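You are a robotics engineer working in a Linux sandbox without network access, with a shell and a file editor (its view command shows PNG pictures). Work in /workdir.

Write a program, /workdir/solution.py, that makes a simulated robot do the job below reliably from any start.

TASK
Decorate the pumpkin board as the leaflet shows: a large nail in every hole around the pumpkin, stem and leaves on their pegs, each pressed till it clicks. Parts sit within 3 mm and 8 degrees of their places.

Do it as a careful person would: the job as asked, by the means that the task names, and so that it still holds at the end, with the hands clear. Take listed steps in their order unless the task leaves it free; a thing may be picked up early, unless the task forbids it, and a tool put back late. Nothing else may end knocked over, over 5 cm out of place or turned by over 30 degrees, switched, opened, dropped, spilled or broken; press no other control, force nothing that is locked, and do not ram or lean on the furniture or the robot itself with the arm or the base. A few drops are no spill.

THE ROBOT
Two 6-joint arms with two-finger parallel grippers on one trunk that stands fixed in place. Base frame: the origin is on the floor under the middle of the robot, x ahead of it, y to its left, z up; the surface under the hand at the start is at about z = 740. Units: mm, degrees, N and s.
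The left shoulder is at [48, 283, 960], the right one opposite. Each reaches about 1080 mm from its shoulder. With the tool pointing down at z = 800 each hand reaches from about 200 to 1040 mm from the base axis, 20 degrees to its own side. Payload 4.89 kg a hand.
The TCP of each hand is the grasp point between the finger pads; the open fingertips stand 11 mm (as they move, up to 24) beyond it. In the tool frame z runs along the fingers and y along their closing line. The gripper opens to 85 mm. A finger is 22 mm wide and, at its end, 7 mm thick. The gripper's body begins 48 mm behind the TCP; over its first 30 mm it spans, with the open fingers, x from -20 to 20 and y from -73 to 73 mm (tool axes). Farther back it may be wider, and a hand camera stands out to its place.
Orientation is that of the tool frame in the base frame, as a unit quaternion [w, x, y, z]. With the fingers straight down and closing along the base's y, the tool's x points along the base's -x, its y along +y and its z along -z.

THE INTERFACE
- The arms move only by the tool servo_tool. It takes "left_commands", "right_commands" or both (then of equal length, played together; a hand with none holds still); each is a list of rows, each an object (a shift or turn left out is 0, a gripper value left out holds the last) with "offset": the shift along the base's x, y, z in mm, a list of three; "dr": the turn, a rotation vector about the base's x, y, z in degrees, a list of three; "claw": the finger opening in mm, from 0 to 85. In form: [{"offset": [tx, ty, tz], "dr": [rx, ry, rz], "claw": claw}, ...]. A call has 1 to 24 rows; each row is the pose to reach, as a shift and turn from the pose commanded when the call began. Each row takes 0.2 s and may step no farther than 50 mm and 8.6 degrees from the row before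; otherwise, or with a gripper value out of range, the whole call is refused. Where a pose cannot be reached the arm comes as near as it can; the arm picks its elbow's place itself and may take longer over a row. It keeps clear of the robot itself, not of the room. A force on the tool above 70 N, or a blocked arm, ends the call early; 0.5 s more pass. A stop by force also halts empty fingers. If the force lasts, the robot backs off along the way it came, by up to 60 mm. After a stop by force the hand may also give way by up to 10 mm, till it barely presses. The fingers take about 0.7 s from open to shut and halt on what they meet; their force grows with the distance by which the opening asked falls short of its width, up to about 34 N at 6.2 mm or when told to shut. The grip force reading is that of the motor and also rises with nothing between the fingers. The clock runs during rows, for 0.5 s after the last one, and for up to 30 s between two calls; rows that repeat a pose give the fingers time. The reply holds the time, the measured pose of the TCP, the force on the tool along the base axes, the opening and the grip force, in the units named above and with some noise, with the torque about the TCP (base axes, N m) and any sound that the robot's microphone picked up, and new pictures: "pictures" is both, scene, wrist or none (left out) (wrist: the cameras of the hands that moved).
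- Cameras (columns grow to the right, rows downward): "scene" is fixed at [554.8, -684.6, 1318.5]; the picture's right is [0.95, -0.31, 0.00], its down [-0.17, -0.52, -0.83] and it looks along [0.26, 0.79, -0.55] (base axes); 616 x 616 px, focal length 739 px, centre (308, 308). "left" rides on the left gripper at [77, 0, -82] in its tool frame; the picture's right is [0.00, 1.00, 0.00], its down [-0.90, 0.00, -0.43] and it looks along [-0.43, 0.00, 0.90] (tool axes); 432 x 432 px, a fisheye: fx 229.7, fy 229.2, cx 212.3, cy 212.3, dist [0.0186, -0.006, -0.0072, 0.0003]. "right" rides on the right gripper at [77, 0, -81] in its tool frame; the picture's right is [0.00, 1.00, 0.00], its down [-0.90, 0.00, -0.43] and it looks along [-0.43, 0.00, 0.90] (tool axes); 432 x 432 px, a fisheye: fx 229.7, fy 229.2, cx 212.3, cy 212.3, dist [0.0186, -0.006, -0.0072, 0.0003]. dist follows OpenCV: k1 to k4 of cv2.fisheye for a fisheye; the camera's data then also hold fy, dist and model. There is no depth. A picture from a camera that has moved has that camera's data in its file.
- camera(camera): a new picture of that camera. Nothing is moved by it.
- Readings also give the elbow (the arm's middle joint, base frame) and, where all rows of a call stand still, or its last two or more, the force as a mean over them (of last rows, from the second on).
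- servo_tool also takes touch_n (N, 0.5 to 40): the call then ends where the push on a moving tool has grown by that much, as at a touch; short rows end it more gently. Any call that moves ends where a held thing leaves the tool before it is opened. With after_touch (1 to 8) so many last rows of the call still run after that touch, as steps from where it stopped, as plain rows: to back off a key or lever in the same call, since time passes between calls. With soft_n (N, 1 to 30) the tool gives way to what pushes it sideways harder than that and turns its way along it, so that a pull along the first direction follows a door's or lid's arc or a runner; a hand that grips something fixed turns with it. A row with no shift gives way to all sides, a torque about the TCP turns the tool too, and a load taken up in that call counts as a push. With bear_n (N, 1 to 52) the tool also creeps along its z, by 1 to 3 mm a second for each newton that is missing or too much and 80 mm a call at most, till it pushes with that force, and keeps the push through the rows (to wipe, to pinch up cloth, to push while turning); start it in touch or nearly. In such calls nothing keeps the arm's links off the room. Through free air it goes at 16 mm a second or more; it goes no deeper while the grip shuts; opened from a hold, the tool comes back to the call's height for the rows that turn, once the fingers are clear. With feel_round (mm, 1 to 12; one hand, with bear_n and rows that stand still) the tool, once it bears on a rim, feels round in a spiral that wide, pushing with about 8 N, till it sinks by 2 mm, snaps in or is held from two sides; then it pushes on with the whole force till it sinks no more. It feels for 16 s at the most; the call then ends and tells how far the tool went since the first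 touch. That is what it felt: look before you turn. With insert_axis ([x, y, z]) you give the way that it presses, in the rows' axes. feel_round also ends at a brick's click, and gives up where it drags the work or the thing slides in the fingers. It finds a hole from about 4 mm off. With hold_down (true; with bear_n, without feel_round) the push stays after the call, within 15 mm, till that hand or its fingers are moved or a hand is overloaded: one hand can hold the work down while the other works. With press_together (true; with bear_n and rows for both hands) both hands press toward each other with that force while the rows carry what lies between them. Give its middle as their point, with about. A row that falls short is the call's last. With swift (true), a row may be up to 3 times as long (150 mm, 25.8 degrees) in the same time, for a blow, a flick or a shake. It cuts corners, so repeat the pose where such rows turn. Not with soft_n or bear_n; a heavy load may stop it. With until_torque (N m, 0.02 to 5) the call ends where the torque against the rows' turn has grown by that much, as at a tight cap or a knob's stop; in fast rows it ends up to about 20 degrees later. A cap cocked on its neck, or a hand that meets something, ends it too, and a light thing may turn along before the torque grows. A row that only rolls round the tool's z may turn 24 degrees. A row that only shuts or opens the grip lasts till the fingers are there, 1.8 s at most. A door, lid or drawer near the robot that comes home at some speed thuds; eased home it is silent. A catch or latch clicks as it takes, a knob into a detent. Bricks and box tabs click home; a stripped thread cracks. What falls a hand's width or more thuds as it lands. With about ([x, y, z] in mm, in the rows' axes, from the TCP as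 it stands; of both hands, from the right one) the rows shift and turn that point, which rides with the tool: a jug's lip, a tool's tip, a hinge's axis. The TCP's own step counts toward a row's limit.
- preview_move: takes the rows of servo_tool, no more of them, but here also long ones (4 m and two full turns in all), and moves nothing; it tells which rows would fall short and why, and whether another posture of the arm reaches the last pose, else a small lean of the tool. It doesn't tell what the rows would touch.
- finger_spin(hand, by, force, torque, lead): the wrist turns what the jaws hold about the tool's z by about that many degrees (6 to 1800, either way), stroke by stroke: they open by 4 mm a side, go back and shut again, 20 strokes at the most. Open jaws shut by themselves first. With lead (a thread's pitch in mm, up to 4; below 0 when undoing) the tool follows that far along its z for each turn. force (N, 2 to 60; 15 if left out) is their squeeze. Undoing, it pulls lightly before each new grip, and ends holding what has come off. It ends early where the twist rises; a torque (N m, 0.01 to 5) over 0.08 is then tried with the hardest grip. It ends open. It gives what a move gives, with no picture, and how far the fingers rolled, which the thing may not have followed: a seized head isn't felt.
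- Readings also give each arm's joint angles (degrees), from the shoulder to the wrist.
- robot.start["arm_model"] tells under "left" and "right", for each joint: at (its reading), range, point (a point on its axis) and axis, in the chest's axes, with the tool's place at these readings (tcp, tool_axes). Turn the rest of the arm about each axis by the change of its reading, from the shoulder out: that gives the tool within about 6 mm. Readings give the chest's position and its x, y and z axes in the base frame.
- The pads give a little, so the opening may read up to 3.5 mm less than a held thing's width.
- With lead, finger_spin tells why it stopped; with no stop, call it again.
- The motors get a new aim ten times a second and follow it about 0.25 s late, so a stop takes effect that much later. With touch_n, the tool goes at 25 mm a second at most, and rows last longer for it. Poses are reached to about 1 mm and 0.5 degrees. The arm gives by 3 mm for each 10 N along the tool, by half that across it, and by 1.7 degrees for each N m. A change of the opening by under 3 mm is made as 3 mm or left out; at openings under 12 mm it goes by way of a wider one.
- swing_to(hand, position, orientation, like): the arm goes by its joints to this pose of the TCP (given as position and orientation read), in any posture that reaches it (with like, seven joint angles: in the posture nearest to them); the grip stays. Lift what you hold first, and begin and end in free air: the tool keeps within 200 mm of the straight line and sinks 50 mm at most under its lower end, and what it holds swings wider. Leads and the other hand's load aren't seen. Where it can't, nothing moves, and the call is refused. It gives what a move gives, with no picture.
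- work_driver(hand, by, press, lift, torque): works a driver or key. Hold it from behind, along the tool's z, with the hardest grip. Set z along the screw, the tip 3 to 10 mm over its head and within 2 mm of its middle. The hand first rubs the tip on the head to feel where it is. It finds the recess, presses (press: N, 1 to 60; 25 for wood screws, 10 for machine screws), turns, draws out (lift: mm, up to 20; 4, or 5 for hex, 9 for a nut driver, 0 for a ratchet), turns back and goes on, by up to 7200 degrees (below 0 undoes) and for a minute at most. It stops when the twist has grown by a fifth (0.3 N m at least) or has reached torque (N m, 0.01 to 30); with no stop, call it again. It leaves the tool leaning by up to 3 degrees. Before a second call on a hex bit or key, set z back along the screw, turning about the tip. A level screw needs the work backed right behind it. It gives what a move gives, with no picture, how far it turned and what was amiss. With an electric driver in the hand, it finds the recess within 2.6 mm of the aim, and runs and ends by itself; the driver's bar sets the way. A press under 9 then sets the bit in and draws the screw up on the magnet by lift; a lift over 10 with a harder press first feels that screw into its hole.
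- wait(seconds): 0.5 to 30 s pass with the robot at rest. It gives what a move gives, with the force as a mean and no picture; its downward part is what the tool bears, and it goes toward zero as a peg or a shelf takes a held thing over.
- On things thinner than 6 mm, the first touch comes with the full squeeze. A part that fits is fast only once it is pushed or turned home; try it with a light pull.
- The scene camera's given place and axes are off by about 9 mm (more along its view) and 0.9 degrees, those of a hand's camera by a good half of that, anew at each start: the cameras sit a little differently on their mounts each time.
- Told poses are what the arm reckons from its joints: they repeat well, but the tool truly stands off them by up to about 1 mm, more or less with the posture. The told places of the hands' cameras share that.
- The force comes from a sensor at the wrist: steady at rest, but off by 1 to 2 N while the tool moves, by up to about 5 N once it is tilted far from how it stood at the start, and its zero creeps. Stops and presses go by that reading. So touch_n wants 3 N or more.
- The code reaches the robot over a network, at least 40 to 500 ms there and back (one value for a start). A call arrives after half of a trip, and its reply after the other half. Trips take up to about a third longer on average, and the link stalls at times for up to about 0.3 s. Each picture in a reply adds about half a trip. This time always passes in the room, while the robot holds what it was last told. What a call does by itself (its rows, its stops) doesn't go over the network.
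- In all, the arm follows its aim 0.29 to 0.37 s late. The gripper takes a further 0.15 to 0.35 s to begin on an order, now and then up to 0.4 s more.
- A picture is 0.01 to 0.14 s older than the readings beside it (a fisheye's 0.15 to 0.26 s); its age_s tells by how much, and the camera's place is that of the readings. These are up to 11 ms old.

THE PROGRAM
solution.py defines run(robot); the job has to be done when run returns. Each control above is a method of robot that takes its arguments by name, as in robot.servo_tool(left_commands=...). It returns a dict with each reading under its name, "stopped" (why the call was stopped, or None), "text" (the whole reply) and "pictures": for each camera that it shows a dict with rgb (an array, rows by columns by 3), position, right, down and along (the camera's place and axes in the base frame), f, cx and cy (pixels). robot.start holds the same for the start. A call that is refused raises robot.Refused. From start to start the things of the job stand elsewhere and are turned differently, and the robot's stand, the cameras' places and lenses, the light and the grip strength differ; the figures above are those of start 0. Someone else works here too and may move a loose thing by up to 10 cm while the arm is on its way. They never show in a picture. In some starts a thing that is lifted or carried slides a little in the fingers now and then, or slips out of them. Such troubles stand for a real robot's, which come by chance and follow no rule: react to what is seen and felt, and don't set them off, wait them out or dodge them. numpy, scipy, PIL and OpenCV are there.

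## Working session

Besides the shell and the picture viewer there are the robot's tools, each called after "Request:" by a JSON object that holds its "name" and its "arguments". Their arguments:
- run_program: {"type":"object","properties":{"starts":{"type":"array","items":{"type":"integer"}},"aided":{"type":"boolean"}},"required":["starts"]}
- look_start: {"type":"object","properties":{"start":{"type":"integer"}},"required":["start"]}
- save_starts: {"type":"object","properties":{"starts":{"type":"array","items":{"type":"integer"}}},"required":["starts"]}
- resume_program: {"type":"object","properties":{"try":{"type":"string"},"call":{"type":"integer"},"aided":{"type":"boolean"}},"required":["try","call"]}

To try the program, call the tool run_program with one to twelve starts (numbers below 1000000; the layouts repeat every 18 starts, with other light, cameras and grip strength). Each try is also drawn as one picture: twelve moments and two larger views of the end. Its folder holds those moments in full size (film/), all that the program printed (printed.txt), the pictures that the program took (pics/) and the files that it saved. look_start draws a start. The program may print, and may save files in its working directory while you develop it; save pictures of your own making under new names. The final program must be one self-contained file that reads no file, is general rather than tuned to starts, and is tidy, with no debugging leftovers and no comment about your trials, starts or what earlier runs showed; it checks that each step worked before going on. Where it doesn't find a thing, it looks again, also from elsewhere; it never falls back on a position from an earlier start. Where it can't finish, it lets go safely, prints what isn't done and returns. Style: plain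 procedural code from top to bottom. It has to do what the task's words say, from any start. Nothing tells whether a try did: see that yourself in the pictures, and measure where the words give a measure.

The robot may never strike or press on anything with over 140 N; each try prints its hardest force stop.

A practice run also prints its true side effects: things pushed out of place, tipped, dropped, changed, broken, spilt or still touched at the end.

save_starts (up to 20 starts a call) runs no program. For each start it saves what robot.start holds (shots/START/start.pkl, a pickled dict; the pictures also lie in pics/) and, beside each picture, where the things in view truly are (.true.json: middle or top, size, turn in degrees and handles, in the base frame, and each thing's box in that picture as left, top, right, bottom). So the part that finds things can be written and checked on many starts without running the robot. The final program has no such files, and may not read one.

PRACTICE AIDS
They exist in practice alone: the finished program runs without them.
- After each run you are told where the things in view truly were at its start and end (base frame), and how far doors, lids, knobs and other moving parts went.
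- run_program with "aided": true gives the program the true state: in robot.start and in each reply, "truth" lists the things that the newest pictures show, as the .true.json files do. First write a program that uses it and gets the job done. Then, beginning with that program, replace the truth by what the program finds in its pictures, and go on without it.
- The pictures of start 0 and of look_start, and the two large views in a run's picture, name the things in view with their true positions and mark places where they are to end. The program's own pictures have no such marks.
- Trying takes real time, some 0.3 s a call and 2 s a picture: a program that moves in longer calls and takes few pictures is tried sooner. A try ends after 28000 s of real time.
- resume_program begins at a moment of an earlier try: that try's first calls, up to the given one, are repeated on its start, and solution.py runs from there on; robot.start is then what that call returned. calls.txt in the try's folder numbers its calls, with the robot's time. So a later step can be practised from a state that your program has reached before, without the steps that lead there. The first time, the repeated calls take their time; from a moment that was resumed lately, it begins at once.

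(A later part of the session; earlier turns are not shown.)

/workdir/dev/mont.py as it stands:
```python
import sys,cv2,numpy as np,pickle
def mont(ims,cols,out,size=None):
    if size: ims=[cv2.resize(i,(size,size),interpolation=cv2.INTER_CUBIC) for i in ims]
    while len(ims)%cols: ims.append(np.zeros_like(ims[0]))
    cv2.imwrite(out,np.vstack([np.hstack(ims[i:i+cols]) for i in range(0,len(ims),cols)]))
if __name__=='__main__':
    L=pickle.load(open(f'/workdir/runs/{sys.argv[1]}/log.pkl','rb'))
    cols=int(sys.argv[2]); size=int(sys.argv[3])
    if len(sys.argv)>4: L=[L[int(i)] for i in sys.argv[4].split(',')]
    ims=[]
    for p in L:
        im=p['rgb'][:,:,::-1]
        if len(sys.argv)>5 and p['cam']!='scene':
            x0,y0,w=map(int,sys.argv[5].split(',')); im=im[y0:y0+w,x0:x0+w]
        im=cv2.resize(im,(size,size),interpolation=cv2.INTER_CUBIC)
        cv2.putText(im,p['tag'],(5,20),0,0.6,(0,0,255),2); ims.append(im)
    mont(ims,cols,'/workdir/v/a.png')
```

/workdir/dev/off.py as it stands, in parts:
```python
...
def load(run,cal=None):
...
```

```bash
cd /workdir; cat src/50_things.py
```

```text
# ---------------------------------------------------------------- finding the parts and the nails

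def part_outline(name):
    """The part's outline, anticlockwise, about its hole and in the axes that it has on the board."""
    if name == 'stem':
        return STEM_CORNERS - PEGS[name]
    base, tip = LEAF_ENDS[name] - PEGS[name]
    spine = np.linspace(base, tip, len(LEAF_HALF_WIDTHS))
    across = LEAF_HALF_WIDTHS[:, None] * along(heading_of(tip - base) + 90)
    return np.r_[spine - across, (spine + across)[-2:0:-1]]


def part_likeness(name, hue):
    red, yellow = hue[..., 0], hue[..., 1]
    if name == 'yellow leaf':
        return np.clip((yellow - 0.55) / 0.2, 0, 1) * (red > 0.08) * (red < 0.5)
    if name == 'green leaf':
        return np.clip((yellow - 0.12) / 0.15, 0, 1) * (red < 0.03)
    return np.clip((red + yellow - 0.1) / 0.12, 0, 1) * (red > 0.4 * yellow) * (red < 0.6)


def find_part(name, pics, points):
    """The part as a dict of its pose, the height that it lies on and whether it leans on something; or None."""
    flat = supports()
    support = lookup(flat, points)
    hue, _ = hue_mosaic(pics, points, support + PART_THICK)
    blocks = np.zeros(CELLS, np.float32)
    for pose in S['blocks']:
        paint(blocks, placed(pose, BLOCK), 1, 4)
    likeness = part_likeness(name, hue) * ((lookup(blocks, points) == 0) | (name != 'stem'))
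    allowed = lookup(S['foreign'], points) == 0
    outline = part_outline(name)
    for _ in range(3):
        pose, score = match_outline(likeness, allowed, points, outline, np.arange(0, 360, 8.0))
        if score < 0.45:
            return None
        foot = float(lookup(flat, placed(pose, outline.mean(0))))
        near = sorted(pics, key=lambda pic: -view_weight(pic, at_height(pose, S['table'][pic['hand']])))[:3]
        fits = [(*fit_outline(near, outline, start, foot + lift, PART_THICK, 3), lift)
                for start in part_starts(name, pose) for lift in (0, 5)]
        fitted, agreement, lift = max(fits, key=lambda fit: fit[1])
        if agreement > 0.45 or agreement > 0.3 and score > 0.7:
            return dict(name=name, pose=fitted, foot=foot, stance='lying', leaning=lift > 0 or agreement < 0.7,
                        score=1.0, lead=1.0)
        allowed &= np.linalg.norm(points - placed(pose, outline.mean(0)), axis=-1) > 20
    return None


def part_starts(name, pose):
    """The pose itself and, since a leaf looks much the same both ways round, its reverse."""
    middle = part_outline(name).mean(0)
    reverse = np.r_[placed(pose, 2 * middle), pose[2] + 180]
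    return [pose] if name == 'stem' else [pose, reverse]


def surface_kinds():
    """Labels each cell by the even ground that a lying nail would show against; 0 where there is none."""
    kinds = (grown(S['others'], 2) < 12).astype(np.uint8)
    kinds[:, :int(S['front'] - CORNER[0]) + 25] = 0
    board = S['board']
    for pose, outline, kind in [(board, BOARD_HALF * SQUARE, 2)] + [(pose, BLOCK, 4) for pose in S['blocks']]:
        paint(kinds, placed(pose, outline), 0, 2 if kind == 2 else 1)
        paint(kinds, placed(pose, outline - 3 * np.sign(outline)), kind)
    for y in PLANK_LINES:
        paint(kinds, placed(board, SQUARE * [BOARD_HALF, 1] + [0, y]), 0)
    paint(kinds, placed(board, PUMPKIN + 1.2 * PUMPKIN_NORMALS), 0)
    paint(kinds, placed(board, PUMPKIN - 2.2 * PUMPKIN_NORMALS), 3)
    for hole in HOLES:
        paint(kinds, placed(board, hole + 3.8 * along(np.arange(0, 360, 30))), 0)
    for name, peg in PEGS.items():
        paint(kinds, placed(board, peg + part_outline(name)), 0, 5)
    for part in S['loose']:
        if part['name'] in PEGS and part['score'] > SURE:
            paint(kinds, placed(part['pose'], part_outline(part['name'])), 0, 2)
    return kinds


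def relief(pics, points, step, kinds, flat):
    """Fine light and dark marks at the points (x, y, height over the table), and where they are seen."""
    total, weight = np.zeros(points.shape[:2], np.float32), np.zeros(points.shape[:2], np.float32)
    for pic in pics:
        table = S['table'][pic['hand']]
        near = np.maximum(*(np.abs(points[..., k] - pic['place'][k]) for k in (0, 1))) < 1.1 * (pic['place'][2] - table)
        if not near.any():
            continue
        window = ndimage.find_objects(near.astype(np.uint8))[0]
        spots = points[window] + table * UP
        sight = (pic['place'] - spots) / (pic['place'][2] - spots[..., 2:])
        rise = points[window][..., 2:]
        kind = lookup(kinds, spots)
        ground = lookup(flat, spots)
        usable = visible(pic, spots) & (lookup(kinds, spots - sight * (rise - ground[..., None])) == kind)
        usable &= lookup(flat, spots + sight * np.maximum(BOARD_THICK + 1.5 - rise, 0)) <= ground
        light = np.log(np.maximum(sample(pic, spots, pic['grey'], cv2.INTER_CUBIC), 0) + 25)
        warmth = hue_at(pic, spots).sum(-1)
        usable &= (warmth < 0.3) | (kind == 4) | (light < 4.3) & (kind == 1)
        level = np.where(kind == 4, -warmth, light + 1.5 * warmth * (kind == 1))
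        marks = np.zeros_like(level)
        for value in np.unique(kind[kind > 0]):
            mask = (usable & (kind == value)).astype(np.float32)
            around, share = (cv2.GaussianBlur(a, (0, 0), 6 / step) for a in (level * mask, mask))
            marks += mask * (level - around / (share + 1e-6))
        w = view_weight(pic, spots) * usable * (kind > 0)
        total[window] += w * marks
        weight[window] += w
    return total / np.maximum(weight, 0.03), (weight > 0.015).astype(np.float32)


def shifted(image, step, s, t=0.0):
    """The image as it is s mm along its rows and t mm down its columns from each pixel."""
    shift = np.array([[1, 0, -s / step], [0, 1, -t / step]], np.float32)
    return cv2.warpAffine(image, shift, image.shape[::-1])


def ridges(marks, step, length):
    """How much brighter than both its sides a streak of this length along the rows is."""
    line = cv2.GaussianBlur(marks, (0, 0), sigmaX=0.3 * length / step, sigmaY=0.5 / step)
    return line - np.maximum(shifted(line, step, 0, 3.2), shifted(line, step, 0, -3.2))


def shank_strength(marks, step):
    """How well a streak of a nail's length, and no longer, lies along the rows about each pixel."""
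    ridge = ridges(marks, step, 9)
    pieces = np.array([shifted(ridge, step, s) for s in (-11, -4, 4, 11)])
    beyond = np.maximum(shifted(ridge, step, -28), 0) + np.maximum(shifted(ridge, step, 28), 0)
    return 0.5 * (pieces.min(0) + pieces.mean(0)) - 0.35 * beyond


PATCH = grid(np.zeros(2), 40, 0.5)[60:-60]


def nail_looks():
    """A lying nail's shank, head, cast shadow and halo over PATCH, for light from all round."""
    def drawn(outline, blur):
        image = np.zeros(PATCH.shape[:2], np.float32)
        corners = (outline - [HEAD_BACK, 0] - PATCH[0, 0]) * 8 - 0.5
        large = cv2.fillPoly(cv2.resize(image, None, fx=4, fy=4), [np.round(corners + 2).astype(np.int32)], 1)
        return cv2.GaussianBlur(cv2.resize(large, image.shape[::-1], interpolation=cv2.INTER_AREA), (0, 0), 2 * blur)

    shank = np.array([(0, -1.3), (NAIL_LENGTH - 3, -1.3), (NAIL_LENGTH, 0), (NAIL_LENGTH - 3, 1.3), (0, 1.3)])
    heights = HEAD_RADIUS - shank[:, :1] * np.tan(np.radians(NAIL_SLOPE))
    rim = HEAD_RADIUS * along(np.arange(0, 360, 20.0))
    body, head = drawn(shank, 0.6), drawn(SQUARE * [0.8, 5.2], 0.6)
    aside = 1 - np.clip(body + head, 0, 1)
    halo = -(drawn(shank * [1, 2], 2.5) * np.linspace(1.3, 0, PATCH.shape[1]) + drawn(rim, 2.5)) * aside
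    looks = []
    for light in [length * along(bearing) for length in (0.5, 1.0) for bearing in range(0, 360, 30)]:
        disc = (HEAD_RADIUS + rim[:, :1]) * light + rim * [0, 1] + np.sign(rim[:, :1] * light[0]) * [0.7, 0]
        cast = np.maximum(drawn(shank * [1, 1.3] + heights * light, 1.0), drawn(disc, 1.0))
        looks.append([body, head, -cast * aside, halo])
    return np.array(looks, np.float32)


NAIL_LOOKS = nail_looks()
SHANK_HEIGHTS = np.clip(3.4 - PATCH[..., 0] * np.tan(np.radians(NAIL_SLOPE)), 1.2, HEAD_RADIUS)


def nail_patch(pics, pose, foot, ground, height):
    """The marks about a nail's pose and on its level, and where they are seen."""
    points = placed(pose, PATCH)
    marks, seen = relief(pics, at_height(points, foot + height), 0.5, *ground)
    level = lookup(ground[1], points) == foot
    return marks * level, seen * level


def straighten(marks, pose):
    """Moves the pose onto the streak that the patch shows."""
    s, t = np.arange(-15, 15.1, 3.0), np.arange(-3, 3.1, 0.5)
    ridge = np.maximum(ridges(marks, 0.5, 5), 0)[np.ix_(20 + (2 * t).astype(int), 80 + (2 * s).astype(int))]
    share = np.maximum(ridge - 0.5 * ridge.max(0), 0) + 1e-9
    slope, offset = np.polyfit(s, t @ share / share.sum(0), 1, w=np.sqrt(ridge.max(0) + 1e-3))
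    return np.r_[placed(pose, [0, offset]), pose[2] + np.degrees(np.arctan(slope))]


def head_strength(marks, seen):
    """For each column of the patch, how clearly a head's rim lies across the middle row."""
    line = cv2.GaussianBlur(marks, (0, 0), 1.1)
    bar = seen * (line - np.maximum(shifted(line, 0.5, 2.8), shifted(line, 0.5, -2.8)))
    arms = np.array([bar[rows].sum(0) / (seen[rows].sum(0) + 1) for rows in (np.s_[11:16], np.s_[25:30])])
    return np.clip(0.5 * (arms.min(0) + arms.mean(0)), 0, 0.1)


def slide_to_head(marks, seen, heads, pose):
    """Moves the pose along the streak to where a nail, rather than endless stripes, best explains the patch."""
    shifts, shares = np.arange(-16, 17, 2), []
    for shift in shifts:
        window = np.s_[:, 16 + shift:PATCH.shape[1] - 24 + shift]
        w, looks = seen[window], NAIL_LOOKS[..., 16:-24]
        data, model = (w * (a - (w * a).sum(-1, keepdims=True) / (w.sum(-1, keepdims=True) + 1e-6))
                       for a in (np.clip(marks[window], -0.3, 0.3), looks))
        data, model = data.ravel(), model.reshape(len(looks), 4, -1)
        overlap = model @ data
        amounts = np.linalg.solve(model @ model.transpose(0, 2, 1) + np.diag([0.5, 4, 2, 20]), overlap[..., None])[..., 0]
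        explained = (amounts * overlap).sum(1) * (amounts[:, 2] + amounts[:, 3] > 0)
        shares.append(explained.max() / (data @ data + 0.012 ** 2 * len(data)) + 3 * heads[39 + shift:46 + shift].max())
    k = int(np.clip(np.argmax(shares), 1, len(shifts) - 2))
    a, b, c = shares[k - 1:k + 2]
    shift = shifts[k] / 2 + np.clip(0.5 * (a - c) / min(a - 2 * b + c, -1e-9), -1, 1)
    return np.r_[placed(pose, [shift, 0]), pose[2]], max(shares)


def fit_lying_nail(pics, pose, foot, ground):
    """Refines a nail's pose, finds which end is the head, and tells how sure it is of the nail and of that end."""
    def patch_at(at, height):
        return nail_patch(pics, at, foot, ground, height)

    pose = straighten(patch_at(pose, 3.4)[0], pose)
    heads, reverse = head_strength(*patch_at(pose, 8.0)), pose + [0, 0, 180]
    fits = [slide_to_head(*patch_at(start, SHANK_HEIGHTS), ends, start)
            for start, ends in ((pose, heads), (reverse, heads[::-1]))]
    pose = max(fits, key=lambda fit: fit[1])[0]
    pose = straighten(patch_at(pose, SHANK_HEIGHTS)[0], pose)
    marks, seen = patch_at(pose, SHANK_HEIGHTS)
    pose, share = slide_to_head(marks, seen, head_strength(*patch_at(pose, 8.0)), pose)
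    strength = shank_strength(marks, 0.5)[19:22, 76:85].max()
    flanked = min(seen[14:18, 46:90].mean(), seen[23:27, 46:90].mean())
    lead = abs(fits[0][1] - fits[1][1])
    plainness = min(strength / 0.08, 1) * min(0.5 + 2 * lead, 1) if foot else min(0.4 + strength / 0.08, 1)
    score = share * plainness * min(0.3 + 1.5 * flanked, 1)
    return dict(name='nail', pose=pose, foot=foot, stance='lying', score=score, lead=lead)


def turned_views(images, points, headings):
    """For each heading, the pose of a frame that has it along its rows, and the images in that frame."""
    step, size = points[0, 1, 0] - points[0, 0, 0], int(np.hypot(*points.shape[:2]))
    middle = (points[0, 0] + points[-1, -1]) / 2
    for heading in headings:
        frame = np.r_[placed(np.r_[middle, heading], np.full(2, -step * size / 2)), heading]
        back = np.c_[along(heading), along(heading + 90), (frame[:2] - points[0, 0]) / step]
        yield frame, [cv2.warpAffine(image, back, (size, size), flags=cv2.INTER_LINEAR | cv2.WARP_INVERSE_MAP)
                      for image in images]


def nails_by_streaks(pics, points, ground):
    """Nails that show as light streaks on even ground."""
    marks = relief(pics, at_height(points, lookup(ground[1], points) + 3.4), 1.0, *ground)[0]
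    peaks = []
    for frame, (turned,) in turned_views([marks], points, np.arange(0, 180, 6.0)):
        score = shank_strength(turned, 1.0)
        for row, column in np.argwhere((score == cv2.dilate(score, np.ones((7, 21)))) & (score > 0.012)):
            peaks.append((score[row, column], np.r_[placed(frame, [column, row]), frame[2]]))
    nails, tried = [], []
    for _, pose in sorted(peaks, key=lambda peak: -peak[0]):
        if len(tried) < 100 and not any(same_streak(pose, other) for other in tried):
            tried.append(pose)
            near = sorted(pics, key=lambda pic: -view_weight(pic, at_height(pose, S['table'][pic['hand']])))
            nails.append(fit_lying_nail(near[:8], pose, float(lookup(ground[1], pose)), ground))
    return nails


def edge_field(pics, points, height, kinds):
    """The edges over the board's plain parts, as cosine and sine of twice their normal's heading, and where they are seen."""
    total, weight = 0, 0
    for pic in pics:
        spots = at_height(points, board_top(pic['hand']) + height)
        behind = spots + (spots - pic['place']) * height / (pic['place'][2] - spots[..., 2:])
        level = np.log(np.maximum(sample(pic, spots, pic['grey'], cv2.INTER_CUBIC), 0) + 25)
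        down, right = np.gradient(cv2.GaussianBlur(level, (0, 0), 0.7), 0.5)
        w = view_weight(pic, spots) * np.isin(lookup(kinds, behind), (2, 3))
        total += w * (right + 1j * down) ** 2 / (right ** 2 + down ** 2 + 0.04 ** 2)
        weight += w
    field = total / np.maximum(weight, 0.03)
    return np.dstack([field.real, field.imag, np.minimum(weight / 0.03, 1)]).astype(np.float32)


def nails_by_edges(pics, points, kinds):
    """Nails on the board's white, where they are no lighter than the ground and only their edges show."""
    def mean_over(field, normal, length, width):
        box = cv2.blur(field, (2 * length + 1, 2 * width + 1))
        return box[..., :2] @ along(2 * normal).astype(np.float32) / np.maximum(box[..., 2], 0.6)

    rims = np.concatenate([placed(S['board'], peg + part_outline(name)) for name, peg in PEGS.items()])
    white = points[lookup(kinds, points) == 2]
    if len(white) < 400:
        return []
    points = np.stack(np.meshgrid(*(np.arange(low - 5, high + 5, 0.5) for low, high in zip(white.min(0), white.max(0)))), -1)
    fields = [edge_field(pics, points, height, kinds) for height in (3.4, 7.0)]
    nails = []
    for frame, (low, high) in turned_views(fields, points, np.arange(0, 180, 4.0)):
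        sides, bars = mean_over(low, frame[2] + 90, 15, 1), mean_over(high, frame[2], 3, 2)
        pieces = np.array([shifted(sides, 0.5, s, t) for s in (-9, 9) for t in (-1.4, 1.4)])
        beyond = np.maximum(sum(shifted(sides, 0.5, s, t) for s in (-30, 30) for t in (-1.4, 1.4)), 0)
        shank = 0.5 * (pieces.min(0) + pieces.mean(0)) - 0.15 * beyond
        heads = np.array([shifted(bars, 0.5, s, -3.7) + shifted(bars, 0.5, s, 3.7) for s in (-HEAD_BACK, HEAD_BACK)]) / 2
        score = shank + 0.6 * np.clip(heads.max(0), -0.2, shank) - 0.08
        for row, column in np.argwhere((score == cv2.dilate(score, np.ones((15, 41)))) & (score > 0.15)):
            ends = heads[:, row, column]
            pose = np.r_[placed(frame, [column / 2, row / 2]), frame[2] + 180 * ends.argmax()]
            if (lookup(kinds, placed(pose, np.linspace((-19, 0), (19, 0), 20))) == 2).mean() > 0.2:
                in_shade = np.linalg.norm(rims - pose[:2], axis=1).min() < 18
                nails.append(dict(name='nail', pose=pose, foot=BOARD_THICK, stance='lying', lead=np.ptp(ends),
                                  score=score[row, column] - 0.2 * in_shade))
    return nails


def upright_strength(pics, spot, foot):
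    """How clearly most near views show a thin upright streak over the spot."""
    strengths = []
    for pic in sorted(pics, key=lambda pic: np.linalg.norm(pic['place'] - at_height(spot, S['table'][pic['hand']])))[:8]:
        sight = spot - pic['place'][:2]
        across = spot + np.arange(-5, 5.1, 0.5)[:, None] * along(heading_of(sight) + 90)
        plane = np.array([at_height(across, S['table'][pic['hand']] + foot + height) for height in range(16, 36)])
        if np.linalg.norm(sight) > 25 and visible(pic, plane).all():
            level = np.log(sample(pic, plane, pic['grey']) + 25).reshape(4, 5, -1).mean(1)
            sides = np.array([level[:, 7:14] - level[:, :7], level[:, 7:14] - level[:, 14:]])
            strengths.append(np.median(np.maximum(sides.min(0), -sides.max(0)), 0).max())
    return np.percentile(strengths, 35) if len(strengths) > 1 else 0.0


def nails_on_their_heads(pics, points, ground):
    """Nails that have fallen and stand tip up: a disc on the ground, with a streak over it."""
    down, right = np.gradient(relief(pics, at_height(points, lookup(ground[1], points) + 1), 1.0, *ground)[0])
    rims = np.sort([shifted(c * right + s * down, 1.0, 5.3 * c, 5.3 * s) for c, s in along(np.arange(0, 360, 22.5)).tolist()], 0)
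    discs = np.maximum(rims[2:8].mean(0), -rims[-8:-2].mean(0)) / 0.08
    nails = []
    for row, column in np.argwhere((discs == cv2.dilate(discs, np.ones((9, 9)))) & (discs > 0.35)):
        spot = points[row, column]
        foot = float(lookup(ground[1], spot))
        score = min(discs[row, column], upright_strength(pics, spot, foot) / 0.14, 0.9)
        nails.append(dict(name='nail', pose=np.r_[spot, 0], foot=foot, stance='upended', score=score, lead=1.0))
    return nails


def distinct(nails):
    """Of those that are one and the same nail, the surest."""
    kept = []
    for nail in sorted(nails, key=lambda nail: -nail['score']):
        if not any(same_nail(nail['pose'], other['pose']) for other in kept):
            kept.append(nail)
    return kept


def find_loose_nails(pics, points, least=0.25):
    """The loose nails as dicts of pose (middle, heading from head to tip), foot, stance and score, the surest first."""
    ground = surface_kinds(), supports(1)
    nails = (nails_by_streaks(pics, points, ground) + nails_by_edges(pics, points, ground[0])
             + nails_on_their_heads(pics, points, ground))
    return distinct(nail for nail in nails if nail['score'] > least)


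def same_streak(a, b):
    gap = placed(np.r_[0, 0, -b[2]], a[:2] - b[:2])
    return abs(gap[0]) < 26 and abs(gap[1]) < 4 or np.linalg.norm(gap) < 8


def same_nail(a, b):
    """Whether two poses lie on one streak, share their head, or overlap at their upper ends."""
    upper = np.linspace((-HEAD_BACK, 0), (5, 0), 13)
    gaps = np.linalg.norm(placed(a, upper)[:, None] - placed(b, upper), axis=-1)
    return same_streak(a, b) or gaps[0, 0] < 7 or gaps.min() < 3


def find_standing_nails(pics):
    """Nails that stand in a block, home or partly drawn: their heads hide the wood in every view."""
    nails = []
    r = np.linalg.norm(grid(np.zeros(2), 9, 0.5), axis=-1)
    disc, ring = ((mask / mask.sum()).astype(np.float32) for mask in (r < HEAD_RADIUS - 0.5, (r > 6.5) & (r < 9)))
    for pose, drawn in product(S['blocks'], (0, 4, 8)):
        points = placed(pose, grid(np.zeros(2), 76, 0.5)[76:-76])
        total, weight = np.zeros(points.shape[:2]), np.zeros(points.shape[:2])
        for pic in pics:
            top = board_top(pic['hand'])
            spots = at_height(points, top + NAIL_STANDS + drawn)
            behind = pic['place'] + (spots - pic['place']) * (pic['place'][2] - top) / (pic['place'][2] - spots[..., 2:])
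            inside = np.abs(placed(np.r_[0, 0, -pose[2]], behind[..., :2] - pose[:2])) < BLOCK[2] - 2
            w = view_weight(pic, spots) * inside.all(-1)
            total += w * np.clip(hue_at(pic, spots).sum(-1) / 0.18 - 0.7, 0, 1)
            weight += w
        wood = np.where(weight > 0.01, total / (weight + 1e-9), 1).astype(np.float32)
        score = cv2.filter2D(wood, -1, ring) - cv2.filter2D(wood, -1, disc) - 0.003 * drawn
        for row, column in np.argwhere((score == ndimage.maximum_filter(score, 25)) & (score > 0.55)):
            nails.append(dict(name='nail', pose=np.r_[points[row, column], 0], foot=BOARD_THICK + drawn, stance='standing',
                              score=score[row, column], lead=0.0))
    return distinct(nails)
```

```bash
cd /workdir; cat src/70_arm.py src/60_plan.py
```

```text
# ---------------------------------------------------------------- moving the hands

def call(name, **arguments):
    reply = getattr(S['robot'], name)(**arguments)
    if 'left_position' in reply:
        S['reading'] = reply
    S['clicked'] |= 'snap' in reply['text']
    return reply


def measured(hand):
    w, x, y, z = S['reading'][hand + '_orientation']
    return np.array(S['reading'][hand + '_position'], float), Rotation.from_quat([x, y, z, w]).as_matrix()


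def opening_of(hand):
    return S['reading'][hand + '_opening']


def mask_decorations(pic):
    """Masks the nails that stand in the board, and then the parts that are fast on it."""
    def mask(outline, heights):
        corners = np.concatenate([at_height(placed(S['board'], outline), board_top(pic['hand']) + height) for height in heights])
        cv2.fillConvexPoly(pic['clear'], hull_of(pic, corners), 0)

    for hole in set(S['set']) - set(PEGS):
        mask(HOLES[hole] + 3 * along(np.arange(0, 360, 30)), (0, NAIL_STANDS))
        mask(HOLES[hole] + 7.5 * along(np.arange(0, 360, 30)), (NAIL_STANDS - 2, NAIL_STANDS + 1))
    pic['clear_with_parts'] = pic['clear'].copy()
    for name in set(S['done']) & set(PEGS):
        mask(PEGS[name] + part_outline(name) + 3.5 * normals_of(part_outline(name)), (0, PART_THICK + 1))


def look(hand):
    raw = call('camera', camera=hand)['pictures'][hand]
    pic = prepare(raw, hand, *measured(hand), opening_of(hand))
    mask_decorations(pic)
    return pic


def take_bearings(hand):
    """Goes on from where the hand is found to be."""
    position, axes = S['told'][hand] = measured(hand)
    yaw = heading_of(axes[:2, 1]) - 90
    tilt = np.degrees(np.arctan2(axes[2, 0], -axes[2, 2]))
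    S['pose'][hand] = unwound(hand, np.r_[position, yaw, tilt])


def trim(hand):
    """In free air: takes up what the arm's own aim has drifted from the pose that it was told."""
    (position, axes), (told, told_axes) = measured(hand), S['told'][hand]
    S['told'][hand] = (position + told) / 2, told_axes
    if np.degrees(Rotation.from_matrix(axes @ told_axes.T).magnitude()) > 0.9:
        take_bearings(hand)


def lose(hand):
    """Notes where to look for the held thing: where it came from, and first where the hand is."""
    S['search'] = [S['held']['thing']['pose'][:2], measured(hand)[0][:2]]
    S['held'] = None


def follow(hand, poses, opening=None, touch=None):
    """Plays the poses, one to a row. Returns whether a touch ended the move; any other stop is trouble."""
    for first in range(0, len(poses), 24):
        position, axes = S['told'][hand]
        rows = [dict(offset=(pose[:3] - position).tolist(),
                     dr=Rotation.from_matrix(attitude(*pose[3:]) @ axes.T).as_rotvec(degrees=True).tolist(),
                     **({} if opening is None else {'claw': float(opening)})) for pose in poses[first:first + 24]]
        reply = call('servo_tool', **{hand + '_commands': rows}, **({} if touch is None else {'touch_n': touch}))
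        last = np.array(poses[first:first + 24][-1])
        touched = 'as much as was asked' in reply['text']
        slipped = 'left the tool' in reply['text'] and S['held']
        if slipped:
            lose(hand)
        if slipped or not touched and (reply['stopped'] or 'stopped in row' in reply['text'] or 'out of reach' in reply['text']):
            take_bearings(hand)
            raise RuntimeError(f'it slipped out of the {hand} hand' if slipped else f'the {hand} hand was stopped on its way')
        if touched:
            last[2] = measured(hand)[0][2]
        S['pose'][hand], S['told'][hand] = last, (last[:3], attitude(*last[3:]))
        if touched:
            return True
    return False


def glide(hand, goal, opening=None):
    """Goes straight to a pose in free air, and comes to rest there."""
    trim(hand)
    rows = between(unwound(hand, S['pose'][hand]), unwound(hand, goal))
    follow(hand, np.r_[rows, rows[-1:]], opening)


def travel(hand, goal, opening, room):
    """Goes to a pose by a clear way; a hand with a load keeps its grip. Returns whether there was a way."""
    trim(hand)
    load, opening = (S['held']['load'], opening_of(hand)) if S['held'] else (NO_LOAD, opening)
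    lifts = np.array([0, 10, 22, 38, 70])
    starts = np.array([raised(S['pose'][hand], lift) for lift in lifts])
    free = np.isfinite(strain(hand, starts, 2.5))
    for width in np.linspace(opening_of(hand), opening, 2 + int(abs(opening - opening_of(hand)) / 10)):
        free &= is_clear(hand, starts, width, room, 5.0, load)
    rows = route(hand, starts[free.argmax()], goal, opening, room, load) if free.any() else None
    if rows is None:
        return False
    if not free[0]:
        rise(hand, lifts[free.argmax()])
    if abs(opening - opening_of(hand)) > 1.5:
        set_fingers(hand, opening)
    follow(hand, rows)
    return True


def lower(hand, depth, touch=3.5, step=0.6):
    """Lowers the hand by up to this depth; returns whether it met something."""
    return follow(hand, between(S['pose'][hand], raised(S['pose'][hand], -depth), step=step), touch=touch)


def rise(hand, height, step=10.0):
    rows = between(S['pose'][hand], raised(S['pose'][hand], height), step=step)
    follow(hand, np.r_[rows, rows[-1:]])


def set_fingers(hand, opening):
    if call('servo_tool', **{hand + '_commands': [{'claw': float(opening)}]})['stopped']:
        take_bearings(hand)
    return opening_of(hand)


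def park(hand):
    if np.linalg.norm((S['pose'][hand] - parked(hand))[:3]) < 10:
        return
    if 'others' not in S:  # Till the table is mapped, the hands stay high over it.
        glide(hand, parked(hand))
    elif not travel(hand, parked(hand), 50, obstacles(hand)):
        high = within_reach(hand, raised(S['pose'][hand], max(S['table'][hand] + 130 - S['pose'][hand][2], 0)))
        for pose in (high, np.r_[640, 150 * SIDE[hand], 950, high[3], 0], parked(hand)):
            glide(hand, pose)


def activate(hand):
    """Makes way for one hand by parking the other."""
    park(OTHER[hand])
    S['active'] = hand


# ---------------------------------------------------------------- reach, room and ways
# A hand's pose is (x, y, z, yaw, tilt), with the TCP's place.

ARM_BASE = np.array([60.0, 420.0, 960.0])
UPPER_ARM, FOREARM, ARM_OFFSET, WRIST_LINK, WRIST_TO_TCP = 425.0, 392.2, 134.0, 100.0, 241.8
BALL = np.array([(0, 0, -1)] + [(*(r * along(a)), z) for r, z in ((0.7, -0.7), (1, 0)) for a in range(0, 360, 45)])
NO_LOAD = np.zeros((0, 3))
CRUISE = 52.0


def parked(hand):
    """Where a hand waits while the other one works."""
    return np.array([420, 370 * SIDE[hand], 1000, 0, 0], float)


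def pose_for(point, spot, yaw, tilt):
    """The pose that brings a point of the tool's frame to a spot."""
    return np.r_[spot - attitude(yaw, tilt) @ point, yaw, tilt]


def moved(pose, shift):
    return pose + np.r_[shift, 0, 0]


def raised(pose, height):
    return moved(pose, height * UP)


def carried(poses, points):
    """Points of the tool's frame in the base frame."""
    return poses[..., None, :3] + points @ np.swapaxes(attitude(poses[..., 3], poses[..., 4]), -1, -2)


def posture(hand, poses):
    """The arm's stretch, heading and wrist roll at each pose, and points along its wrist and forearm."""
    base = ARM_BASE * [1, SIDE[hand], 1]
    axes = attitude(poses[:, 3], poses[:, 4])
    x, z = axes[..., 0], axes[..., 2]
    wrist = poses[:, :3] - WRIST_TO_TCP * z - base
    lean = np.degrees(np.arcsin(np.minimum(ARM_OFFSET / np.hypot(*wrist.T[:2]), 1)))
    heading = heading_of(wrist.T) + SIDE[hand] * lean
    ahead, aside = at_height(along(heading), 0), at_height(along(heading + 90), 0)
    link = np.cross(z, aside)
    link /= np.linalg.norm(link, axis=1, keepdims=True)
    knuckle = wrist - WRIST_LINK * link
    out, up = (knuckle * ahead).sum(1), knuckle[:, 2]
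    span = np.hypot(out, up)
    roll = np.degrees(np.arctan2((x * np.cross(link, z)).sum(1), -(x * link).sum(1)))
    rise = np.arctan2(up, out) + np.arccos(np.minimum((UPPER_ARM ** 2 + span ** 2 - FOREARM ** 2) / (2 * UPPER_ARM * span), 1))
    elbow = UPPER_ARM * (np.cos(rise)[:, None] * ahead + np.sin(rise)[:, None] * UP)
    end = knuckle + SIDE[hand] * ARM_OFFSET * aside
    bones = ((wrist + 90 * z, wrist - 20 * z, 4), (wrist, knuckle - 20 * link, 4), (knuckle, end, 5), (end, elbow, 9))
    return span, heading, roll, base + np.concatenate([np.linspace(a, b, n, axis=1) for a, b, n in bones], 1)


def strain(hand, poses, slack=0.0):
    """How near each pose is to the arm's limits: 0 well inside, infinite out of reach."""
    span, _, roll, _ = posture(hand, poses)
    cost = (np.maximum(span - 740, 0) / 45) ** 2 + np.maximum(np.abs(roll) - 155, 0) / 15
    return np.where((span < 809 + slack) & (span > 220 - slack) & (np.abs(roll) < 171 + slack), cost, np.inf)


def skin(box, spacing):
    """Points all over a box's faces."""
    lines = [np.linspace(a, b, int(np.ceil(abs(b - a) / spacing)) + 1) for a, b in np.reshape(box, (3, 2))]
    points = np.stack(np.meshgrid(*lines, indexing='ij'), -1)
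    outer = np.ones(points.shape[:3], bool)
    outer[1:-1, 1:-1, 1:-1] = False
    return points[outer]


@lru_cache(None)
def hand_points(opening):
    """Points on the finger ends, and on the rest of the hand with its camera."""
    boxes = finger_boxes(opening)
    ends = [skin(box, 4) for box in boxes[0::4] + boxes[1::4]]
    boxes = boxes[2::4] + boxes[3::4] + [(-20, 20, -40, 40, -70, -48), (55, 99, -22, 22, -104, -60),
                                         (40, 77, -15, 15, -140, -100), (-62, -40, -20, 20, -125, -78)]
    barrel = [(*(radius * along(a)), z) for z, radius in ((-64, 38), (-80, 40), (-100, 43), (-120, 45), (-140, 45))
              for a in range(0, 360, 15)]
    return np.concatenate(ends), np.concatenate([skin(box, 10) for box in boxes] + [barrel])


def shapes_of(thing):
    """A loose thing as outlines, each with its height over the table."""
    if thing['name'] != 'nail':
        return [(placed(thing['pose'], part_outline(thing['name'])), thing['foot'] + PART_THICK)]
    if thing['stance'] != 'lying':
        top = NAIL_STANDS if thing['stance'] == 'standing' else NAIL_LENGTH + 1
        return [(placed(thing['pose'], HEAD_RADIUS * SQUARE), thing['foot'] + top)]
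    boxes = ((0, NAIL_LENGTH / 2, 1, 4.0), (-6, 13, 1, 5.4), (-12, 7, 1, 7.0), (-HEAD_BACK, 1, HEAD_RADIUS, 2 * HEAD_RADIUS))
    return [(placed(thing['pose'], SQUARE * [length, width] + [x, 0]), thing['foot'] + top) for x, length, width, top in boxes]


def obstacles(hand, without=None, foot=0.0):
    """Height maps of all that is in a hand's way, widened for its finger ends, its body and its arm."""
    things = [thing for thing in S['loose'] if thing is not without and thing['score'] > SURE + 0.04 * len(thing['failed'])]
    shapes = [shape for thing in things for shape in shapes_of(thing)]
    for name, peg in PEGS.items():
        outline, height = (part_outline(name), PART_THICK) if name in S['set'] else (PEG_HALF * SQUARE, PEG_TALL)
        shapes.append((placed(S['board'], peg + outline), BOARD_THICK + height))
    shapes += [(placed(S['board'], hole + HEAD_RADIUS * SQUARE), BOARD_THICK + NAIL_STANDS + 2)
               for k, hole in enumerate(HOLES) if k in S['set']]
    shapes.append((parked(OTHER[hand])[:2] + 120 * along(np.arange(0, 360, 30)), WALL))
    heights = supports()
    for outline, height in sorted(shapes, key=lambda shape: shape[1]):
        paint(heights, outline, float(height))
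    heights = np.maximum(heights, S['others'])
    heights[heights > foot + 0.5] += 1.5
    body = grown(heights, 5)
    return dict(tight=grown(heights, 1), roomy=grown(heights, 3), body=body, arm=cv2.dilate(body, np.ones((25, 25))))


def is_clear(hand, poses, opening, room, gap=0.0, load=NO_LOAD, fit='roomy'):
    """At which of the poses the arm, the hand and its load stay the gap above everything."""
    ends, body = hand_points(round(opening))
    clear = np.ones(len(poses), bool)
    for points, layer, margin in ((np.r_[ends, load], fit, 0), (body, 'body', 2), (None, 'arm', 8)):
        if clear.any():
            if points is None:
                spots = (posture(hand, poses[clear])[3][:, :, None] + 45 * BALL).reshape(clear.sum(), -1, 3)
            else:
                spots = carried(poses[clear], points)
            clear[clear] = (spots[..., 2] - S['table'][hand] - lookup(room[layer], spots) >= gap + margin).all(1)
    return clear


def unwound(hand, pose):
    """The same pose, with its yaw counted within the wrist's range."""
    heading = posture(hand, pose[None])[1][0]
    return np.r_[pose[:3], heading + wrap(pose[3] - heading), pose[4]]


def between(start, goal, pivot=0.0, step=40.0):
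    """Rows from one pose to another; seen from above, a point pivot mm behind the TCP goes straight."""
    def back(poses):
        return pivot * attitude(poses[..., 3], poses[..., 4])[..., :2, 2]

    swing = np.hypot(*(goal - start)[3:])
    length = np.linalg.norm((goal - start)[:3] - np.r_[back(goal) - back(start), 0]) + pivot * np.radians(swing)
    shares = np.linspace(0, 1, int(max(length / step, swing / 7.2)) + 2)[1:, None]
    poses = start + shares * (goal - start)
    poses[:, :2] += back(poses) - back(start) - shares * (back(goal) - back(start))
    return poses


def route(hand, start, goal, opening, room, load=NO_LOAD):
    """Rows of a clear way between two poses in free air, or None."""
    start, goal = unwound(hand, start), unwound(hand, goal)
    middle = (start + goal) / 2
    hub = np.r_[640, 0.5 * middle[1] + 60 * SIDE[hand], max(middle[2], S['table'][hand] + 150), middle[3], 0]
    ends = np.r_[hand_points(round(opening))[0], load]
    cruise = [raised(pose, max(S['table'][hand] + CRUISE - carried(pose, ends)[:, 2].min(), 0)) for pose in (start, goal)]
    ways = [cruise, []] if np.linalg.norm((goal - start)[:2]) > 130 else [[]]
    for height in (20, 45, 80):
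        level = max(start[2], goal[2]) + height - 20
        ways += [[raised(middle, height)], [raised(start, height), raised(goal, height)],
                 [raised(start, level - start[2]), raised(goal, level - goal[2])]]
    ways += [[hub], [raised(start, 25), hub, raised(goal, 25)], [raised(start, 70), raised(hub, 60), raised(goal, 70)]]
    for way in ways:
        corners = [start, *way, goal]
        for pivot in (0.0, WRIST_TO_TCP):
            fine = np.concatenate([between(a, b, pivot, 12.0) for a, b in zip(corners, corners[1:])])
            roll = posture(hand, fine)[2]
            if (np.isfinite(strain(hand, fine, 2.5)).all() and (np.abs(np.diff(roll)) < 90).all()
                    and is_clear(hand, fine, opening, room, 5.0, load).all()):
                legs = [between(a, b, pivot) for a, b in zip(corners, corners[1:])]
                return np.concatenate([np.r_[leg, leg[-1:]] for leg in legs])
    return None
```

```bash
cd /workdir; cat > dev/q1.py <<'E'
import glob,json,numpy as np,cv2,sys
sys.path.insert(0,'/workdir/dev')
from mont import mont
def pics(run):
    fs=sorted(glob.glob(f'/workdir/runs/{run}/pics/*.json'),key=lambda f:int(f.split('/')[-1].split('_')[0]))
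    return [(int(f.split('/')[-1].split('_')[0]),f.split('_')[-1][:-5],json.load(open(f)),f[:-5]+'.png') for f in fs]
def ortho(P,x0,x1,y0,y1,z,res):
    X,Y=np.meshgrid(np.arange(x1,x0,-res),np.arange(y1,y0,-res),indexing='ij')
    pts=np.dstack([X,Y,np.full_like(X,z)]).astype(float)
    best=np.zeros(X.shape); out=np.zeros(X.shape+(3,),np.uint8)
    for n,c,j,f in P:
        if c=='scene': continue
        d=pts-np.array(j['position']); a=d@j['right']; b=d@j['down']; w=d@j['along']
        r=np.hypot(a,b); th=np.arctan2(r,w); k=j['dist']; td=th*(1+k[0]*th**2+k[1]*th**4+k[2]*th**6+k[3]*th**8)
        u=j['cx']+j['f']*td*a/(r+1e-9); v=j['cy']+j['fy']*td*b/(r+1e-9)
        dist=np.linalg.norm(d,axis=-1)
        q=(np.abs(d[...,2])/dist)**2/dist*((th<0.85)&(v<225)&(v>5)&(u>5)&(u<427))
        m=q>best
        if m.any():
            im=cv2.remap(cv2.imread(f),u.astype(np.float32),v.astype(np.float32),cv2.INTER_CUBIC)
            out[m]=im[m]; best[m]=q[m]
    return out
if __name__=='__main__':
    P=pics('041_start139')
    print(' '.join(f"{n}{c[0]}({j['position'][0]:.0f},{j['position'][1]:.0f},{j['position'][2]:.0f})" for n,c,j,f in P if 640<n<1150))
    cv2.imwrite('/workdir/v/a.png',ortho([p for p in P if p[0]>1740],440,1120,-420,520,742,0.6))
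E
python3 dev/q1.py
```

```text
641l(524,192,899) 643l(524,85,899) 645l(631,85,899) 649l(633,256,879) 652l(553,260,876) 668l(520,120,899) 670l(487,93,905) 680l(652,74,848) 686l(598,118,842) 695l(676,299,899) 697l(636,285,906) 707l(677,118,848) 712l(638,185,842) 732r(591,-195,898) 734r(576,-236,904) 744r(662,-49,847) 749r(654,57,841) 759r(920,-266,862) 761r(876,-248,846) 777r(580,-140,898) 779r(559,-177,904) 792r(790,-14,898) 794r(842,39,897) 796r(736,39,898) 798r(736,-66,898) 800r(842,-67,898) 806l(760,2,869) 809l(714,28,854) 811l(715,-24,854) 815l(786,-20,899) 817l(786,-82,920) 834l(520,120,899) 836l(487,92,905) 845l(789,171,849) 850l(798,248,843) 858l(745,-30,865) 860l(816,42,901) 863l(776,-30,869) 865l(730,-3,855) 867l(730,-54,854) 869l(745,-28,899) 871l(798,25,899) 873l(692,24,899) 876l(691,-82,899) 878l(798,-81,900) 883l(772,369,864) 885l(841,327,876) 901l(520,120,899) 903l(486,92,905) 912l(863,151,849) 918l(892,216,843) 926l(620,169,899) 928l(596,133,905) 938l(717,-104,848) 943l(791,-26,841) 953r(708,23,1002) 992l(707,25,1003) 1026r(573,-51,1089) 1028r(572,-281,1090) 1030r(573,-481,1089) 1032r(483,-521,1239) 1034r(623,-681,1239) 1036r(683,-480,1240) 1039r(643,-301,1240) 1041r(758,-51,1090) 1043r(773,-281,1090) 1045r(773,-480,1090) 1047r(900,-483,1089) 1049r(958,-280,1089) 1052l(574,350,1091) 1054l(573,130,1092) 1056l(774,130,1092) 1058l(773,350,1092) 1060l(959,349,1091) 1063r(707,23,1002) 1065r(503,-358,965) 1067r(503,-223,965) 1069r(502,-88,965) 1071r(663,-88,965) 1073r(662,-223,965) 1075r(662,-358,1005) 1077r(802,-358,965) 1079r(803,-223,965) 1081r(802,-88,965) 1083r(959,-88,980) 1085r(958,-223,980) 1087r(958,-358,980) 1089r(658,24,863) 1091r(658,-60,863) 1096r(726,-126,862) 1098r(809,-125,862) 1101r(892,-126,863) 1103r(958,-59,863) 1105r(722,-242,898) 1107r(797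,-241,863) 1109r(858,-180,863) 1111r(795,-119,863) 1113r(722,-119,863) 1115r(660,-181,863) 1120l(706,24,1003) 1122l(502,333,966) 1124l(503,193,966) 1126l(502,53,966) 1128l(662,53,966) 1130l(662,192,966) 1132l(662,333,966) 1134l(802,333,966) 1136l(802,193,966) 1138l(797,53,966) 1140l(904,52,982) 1142l(959,192,980) 1144l(959,332,981) 1146l(658,106,864) 1148l(958,25,880)
```

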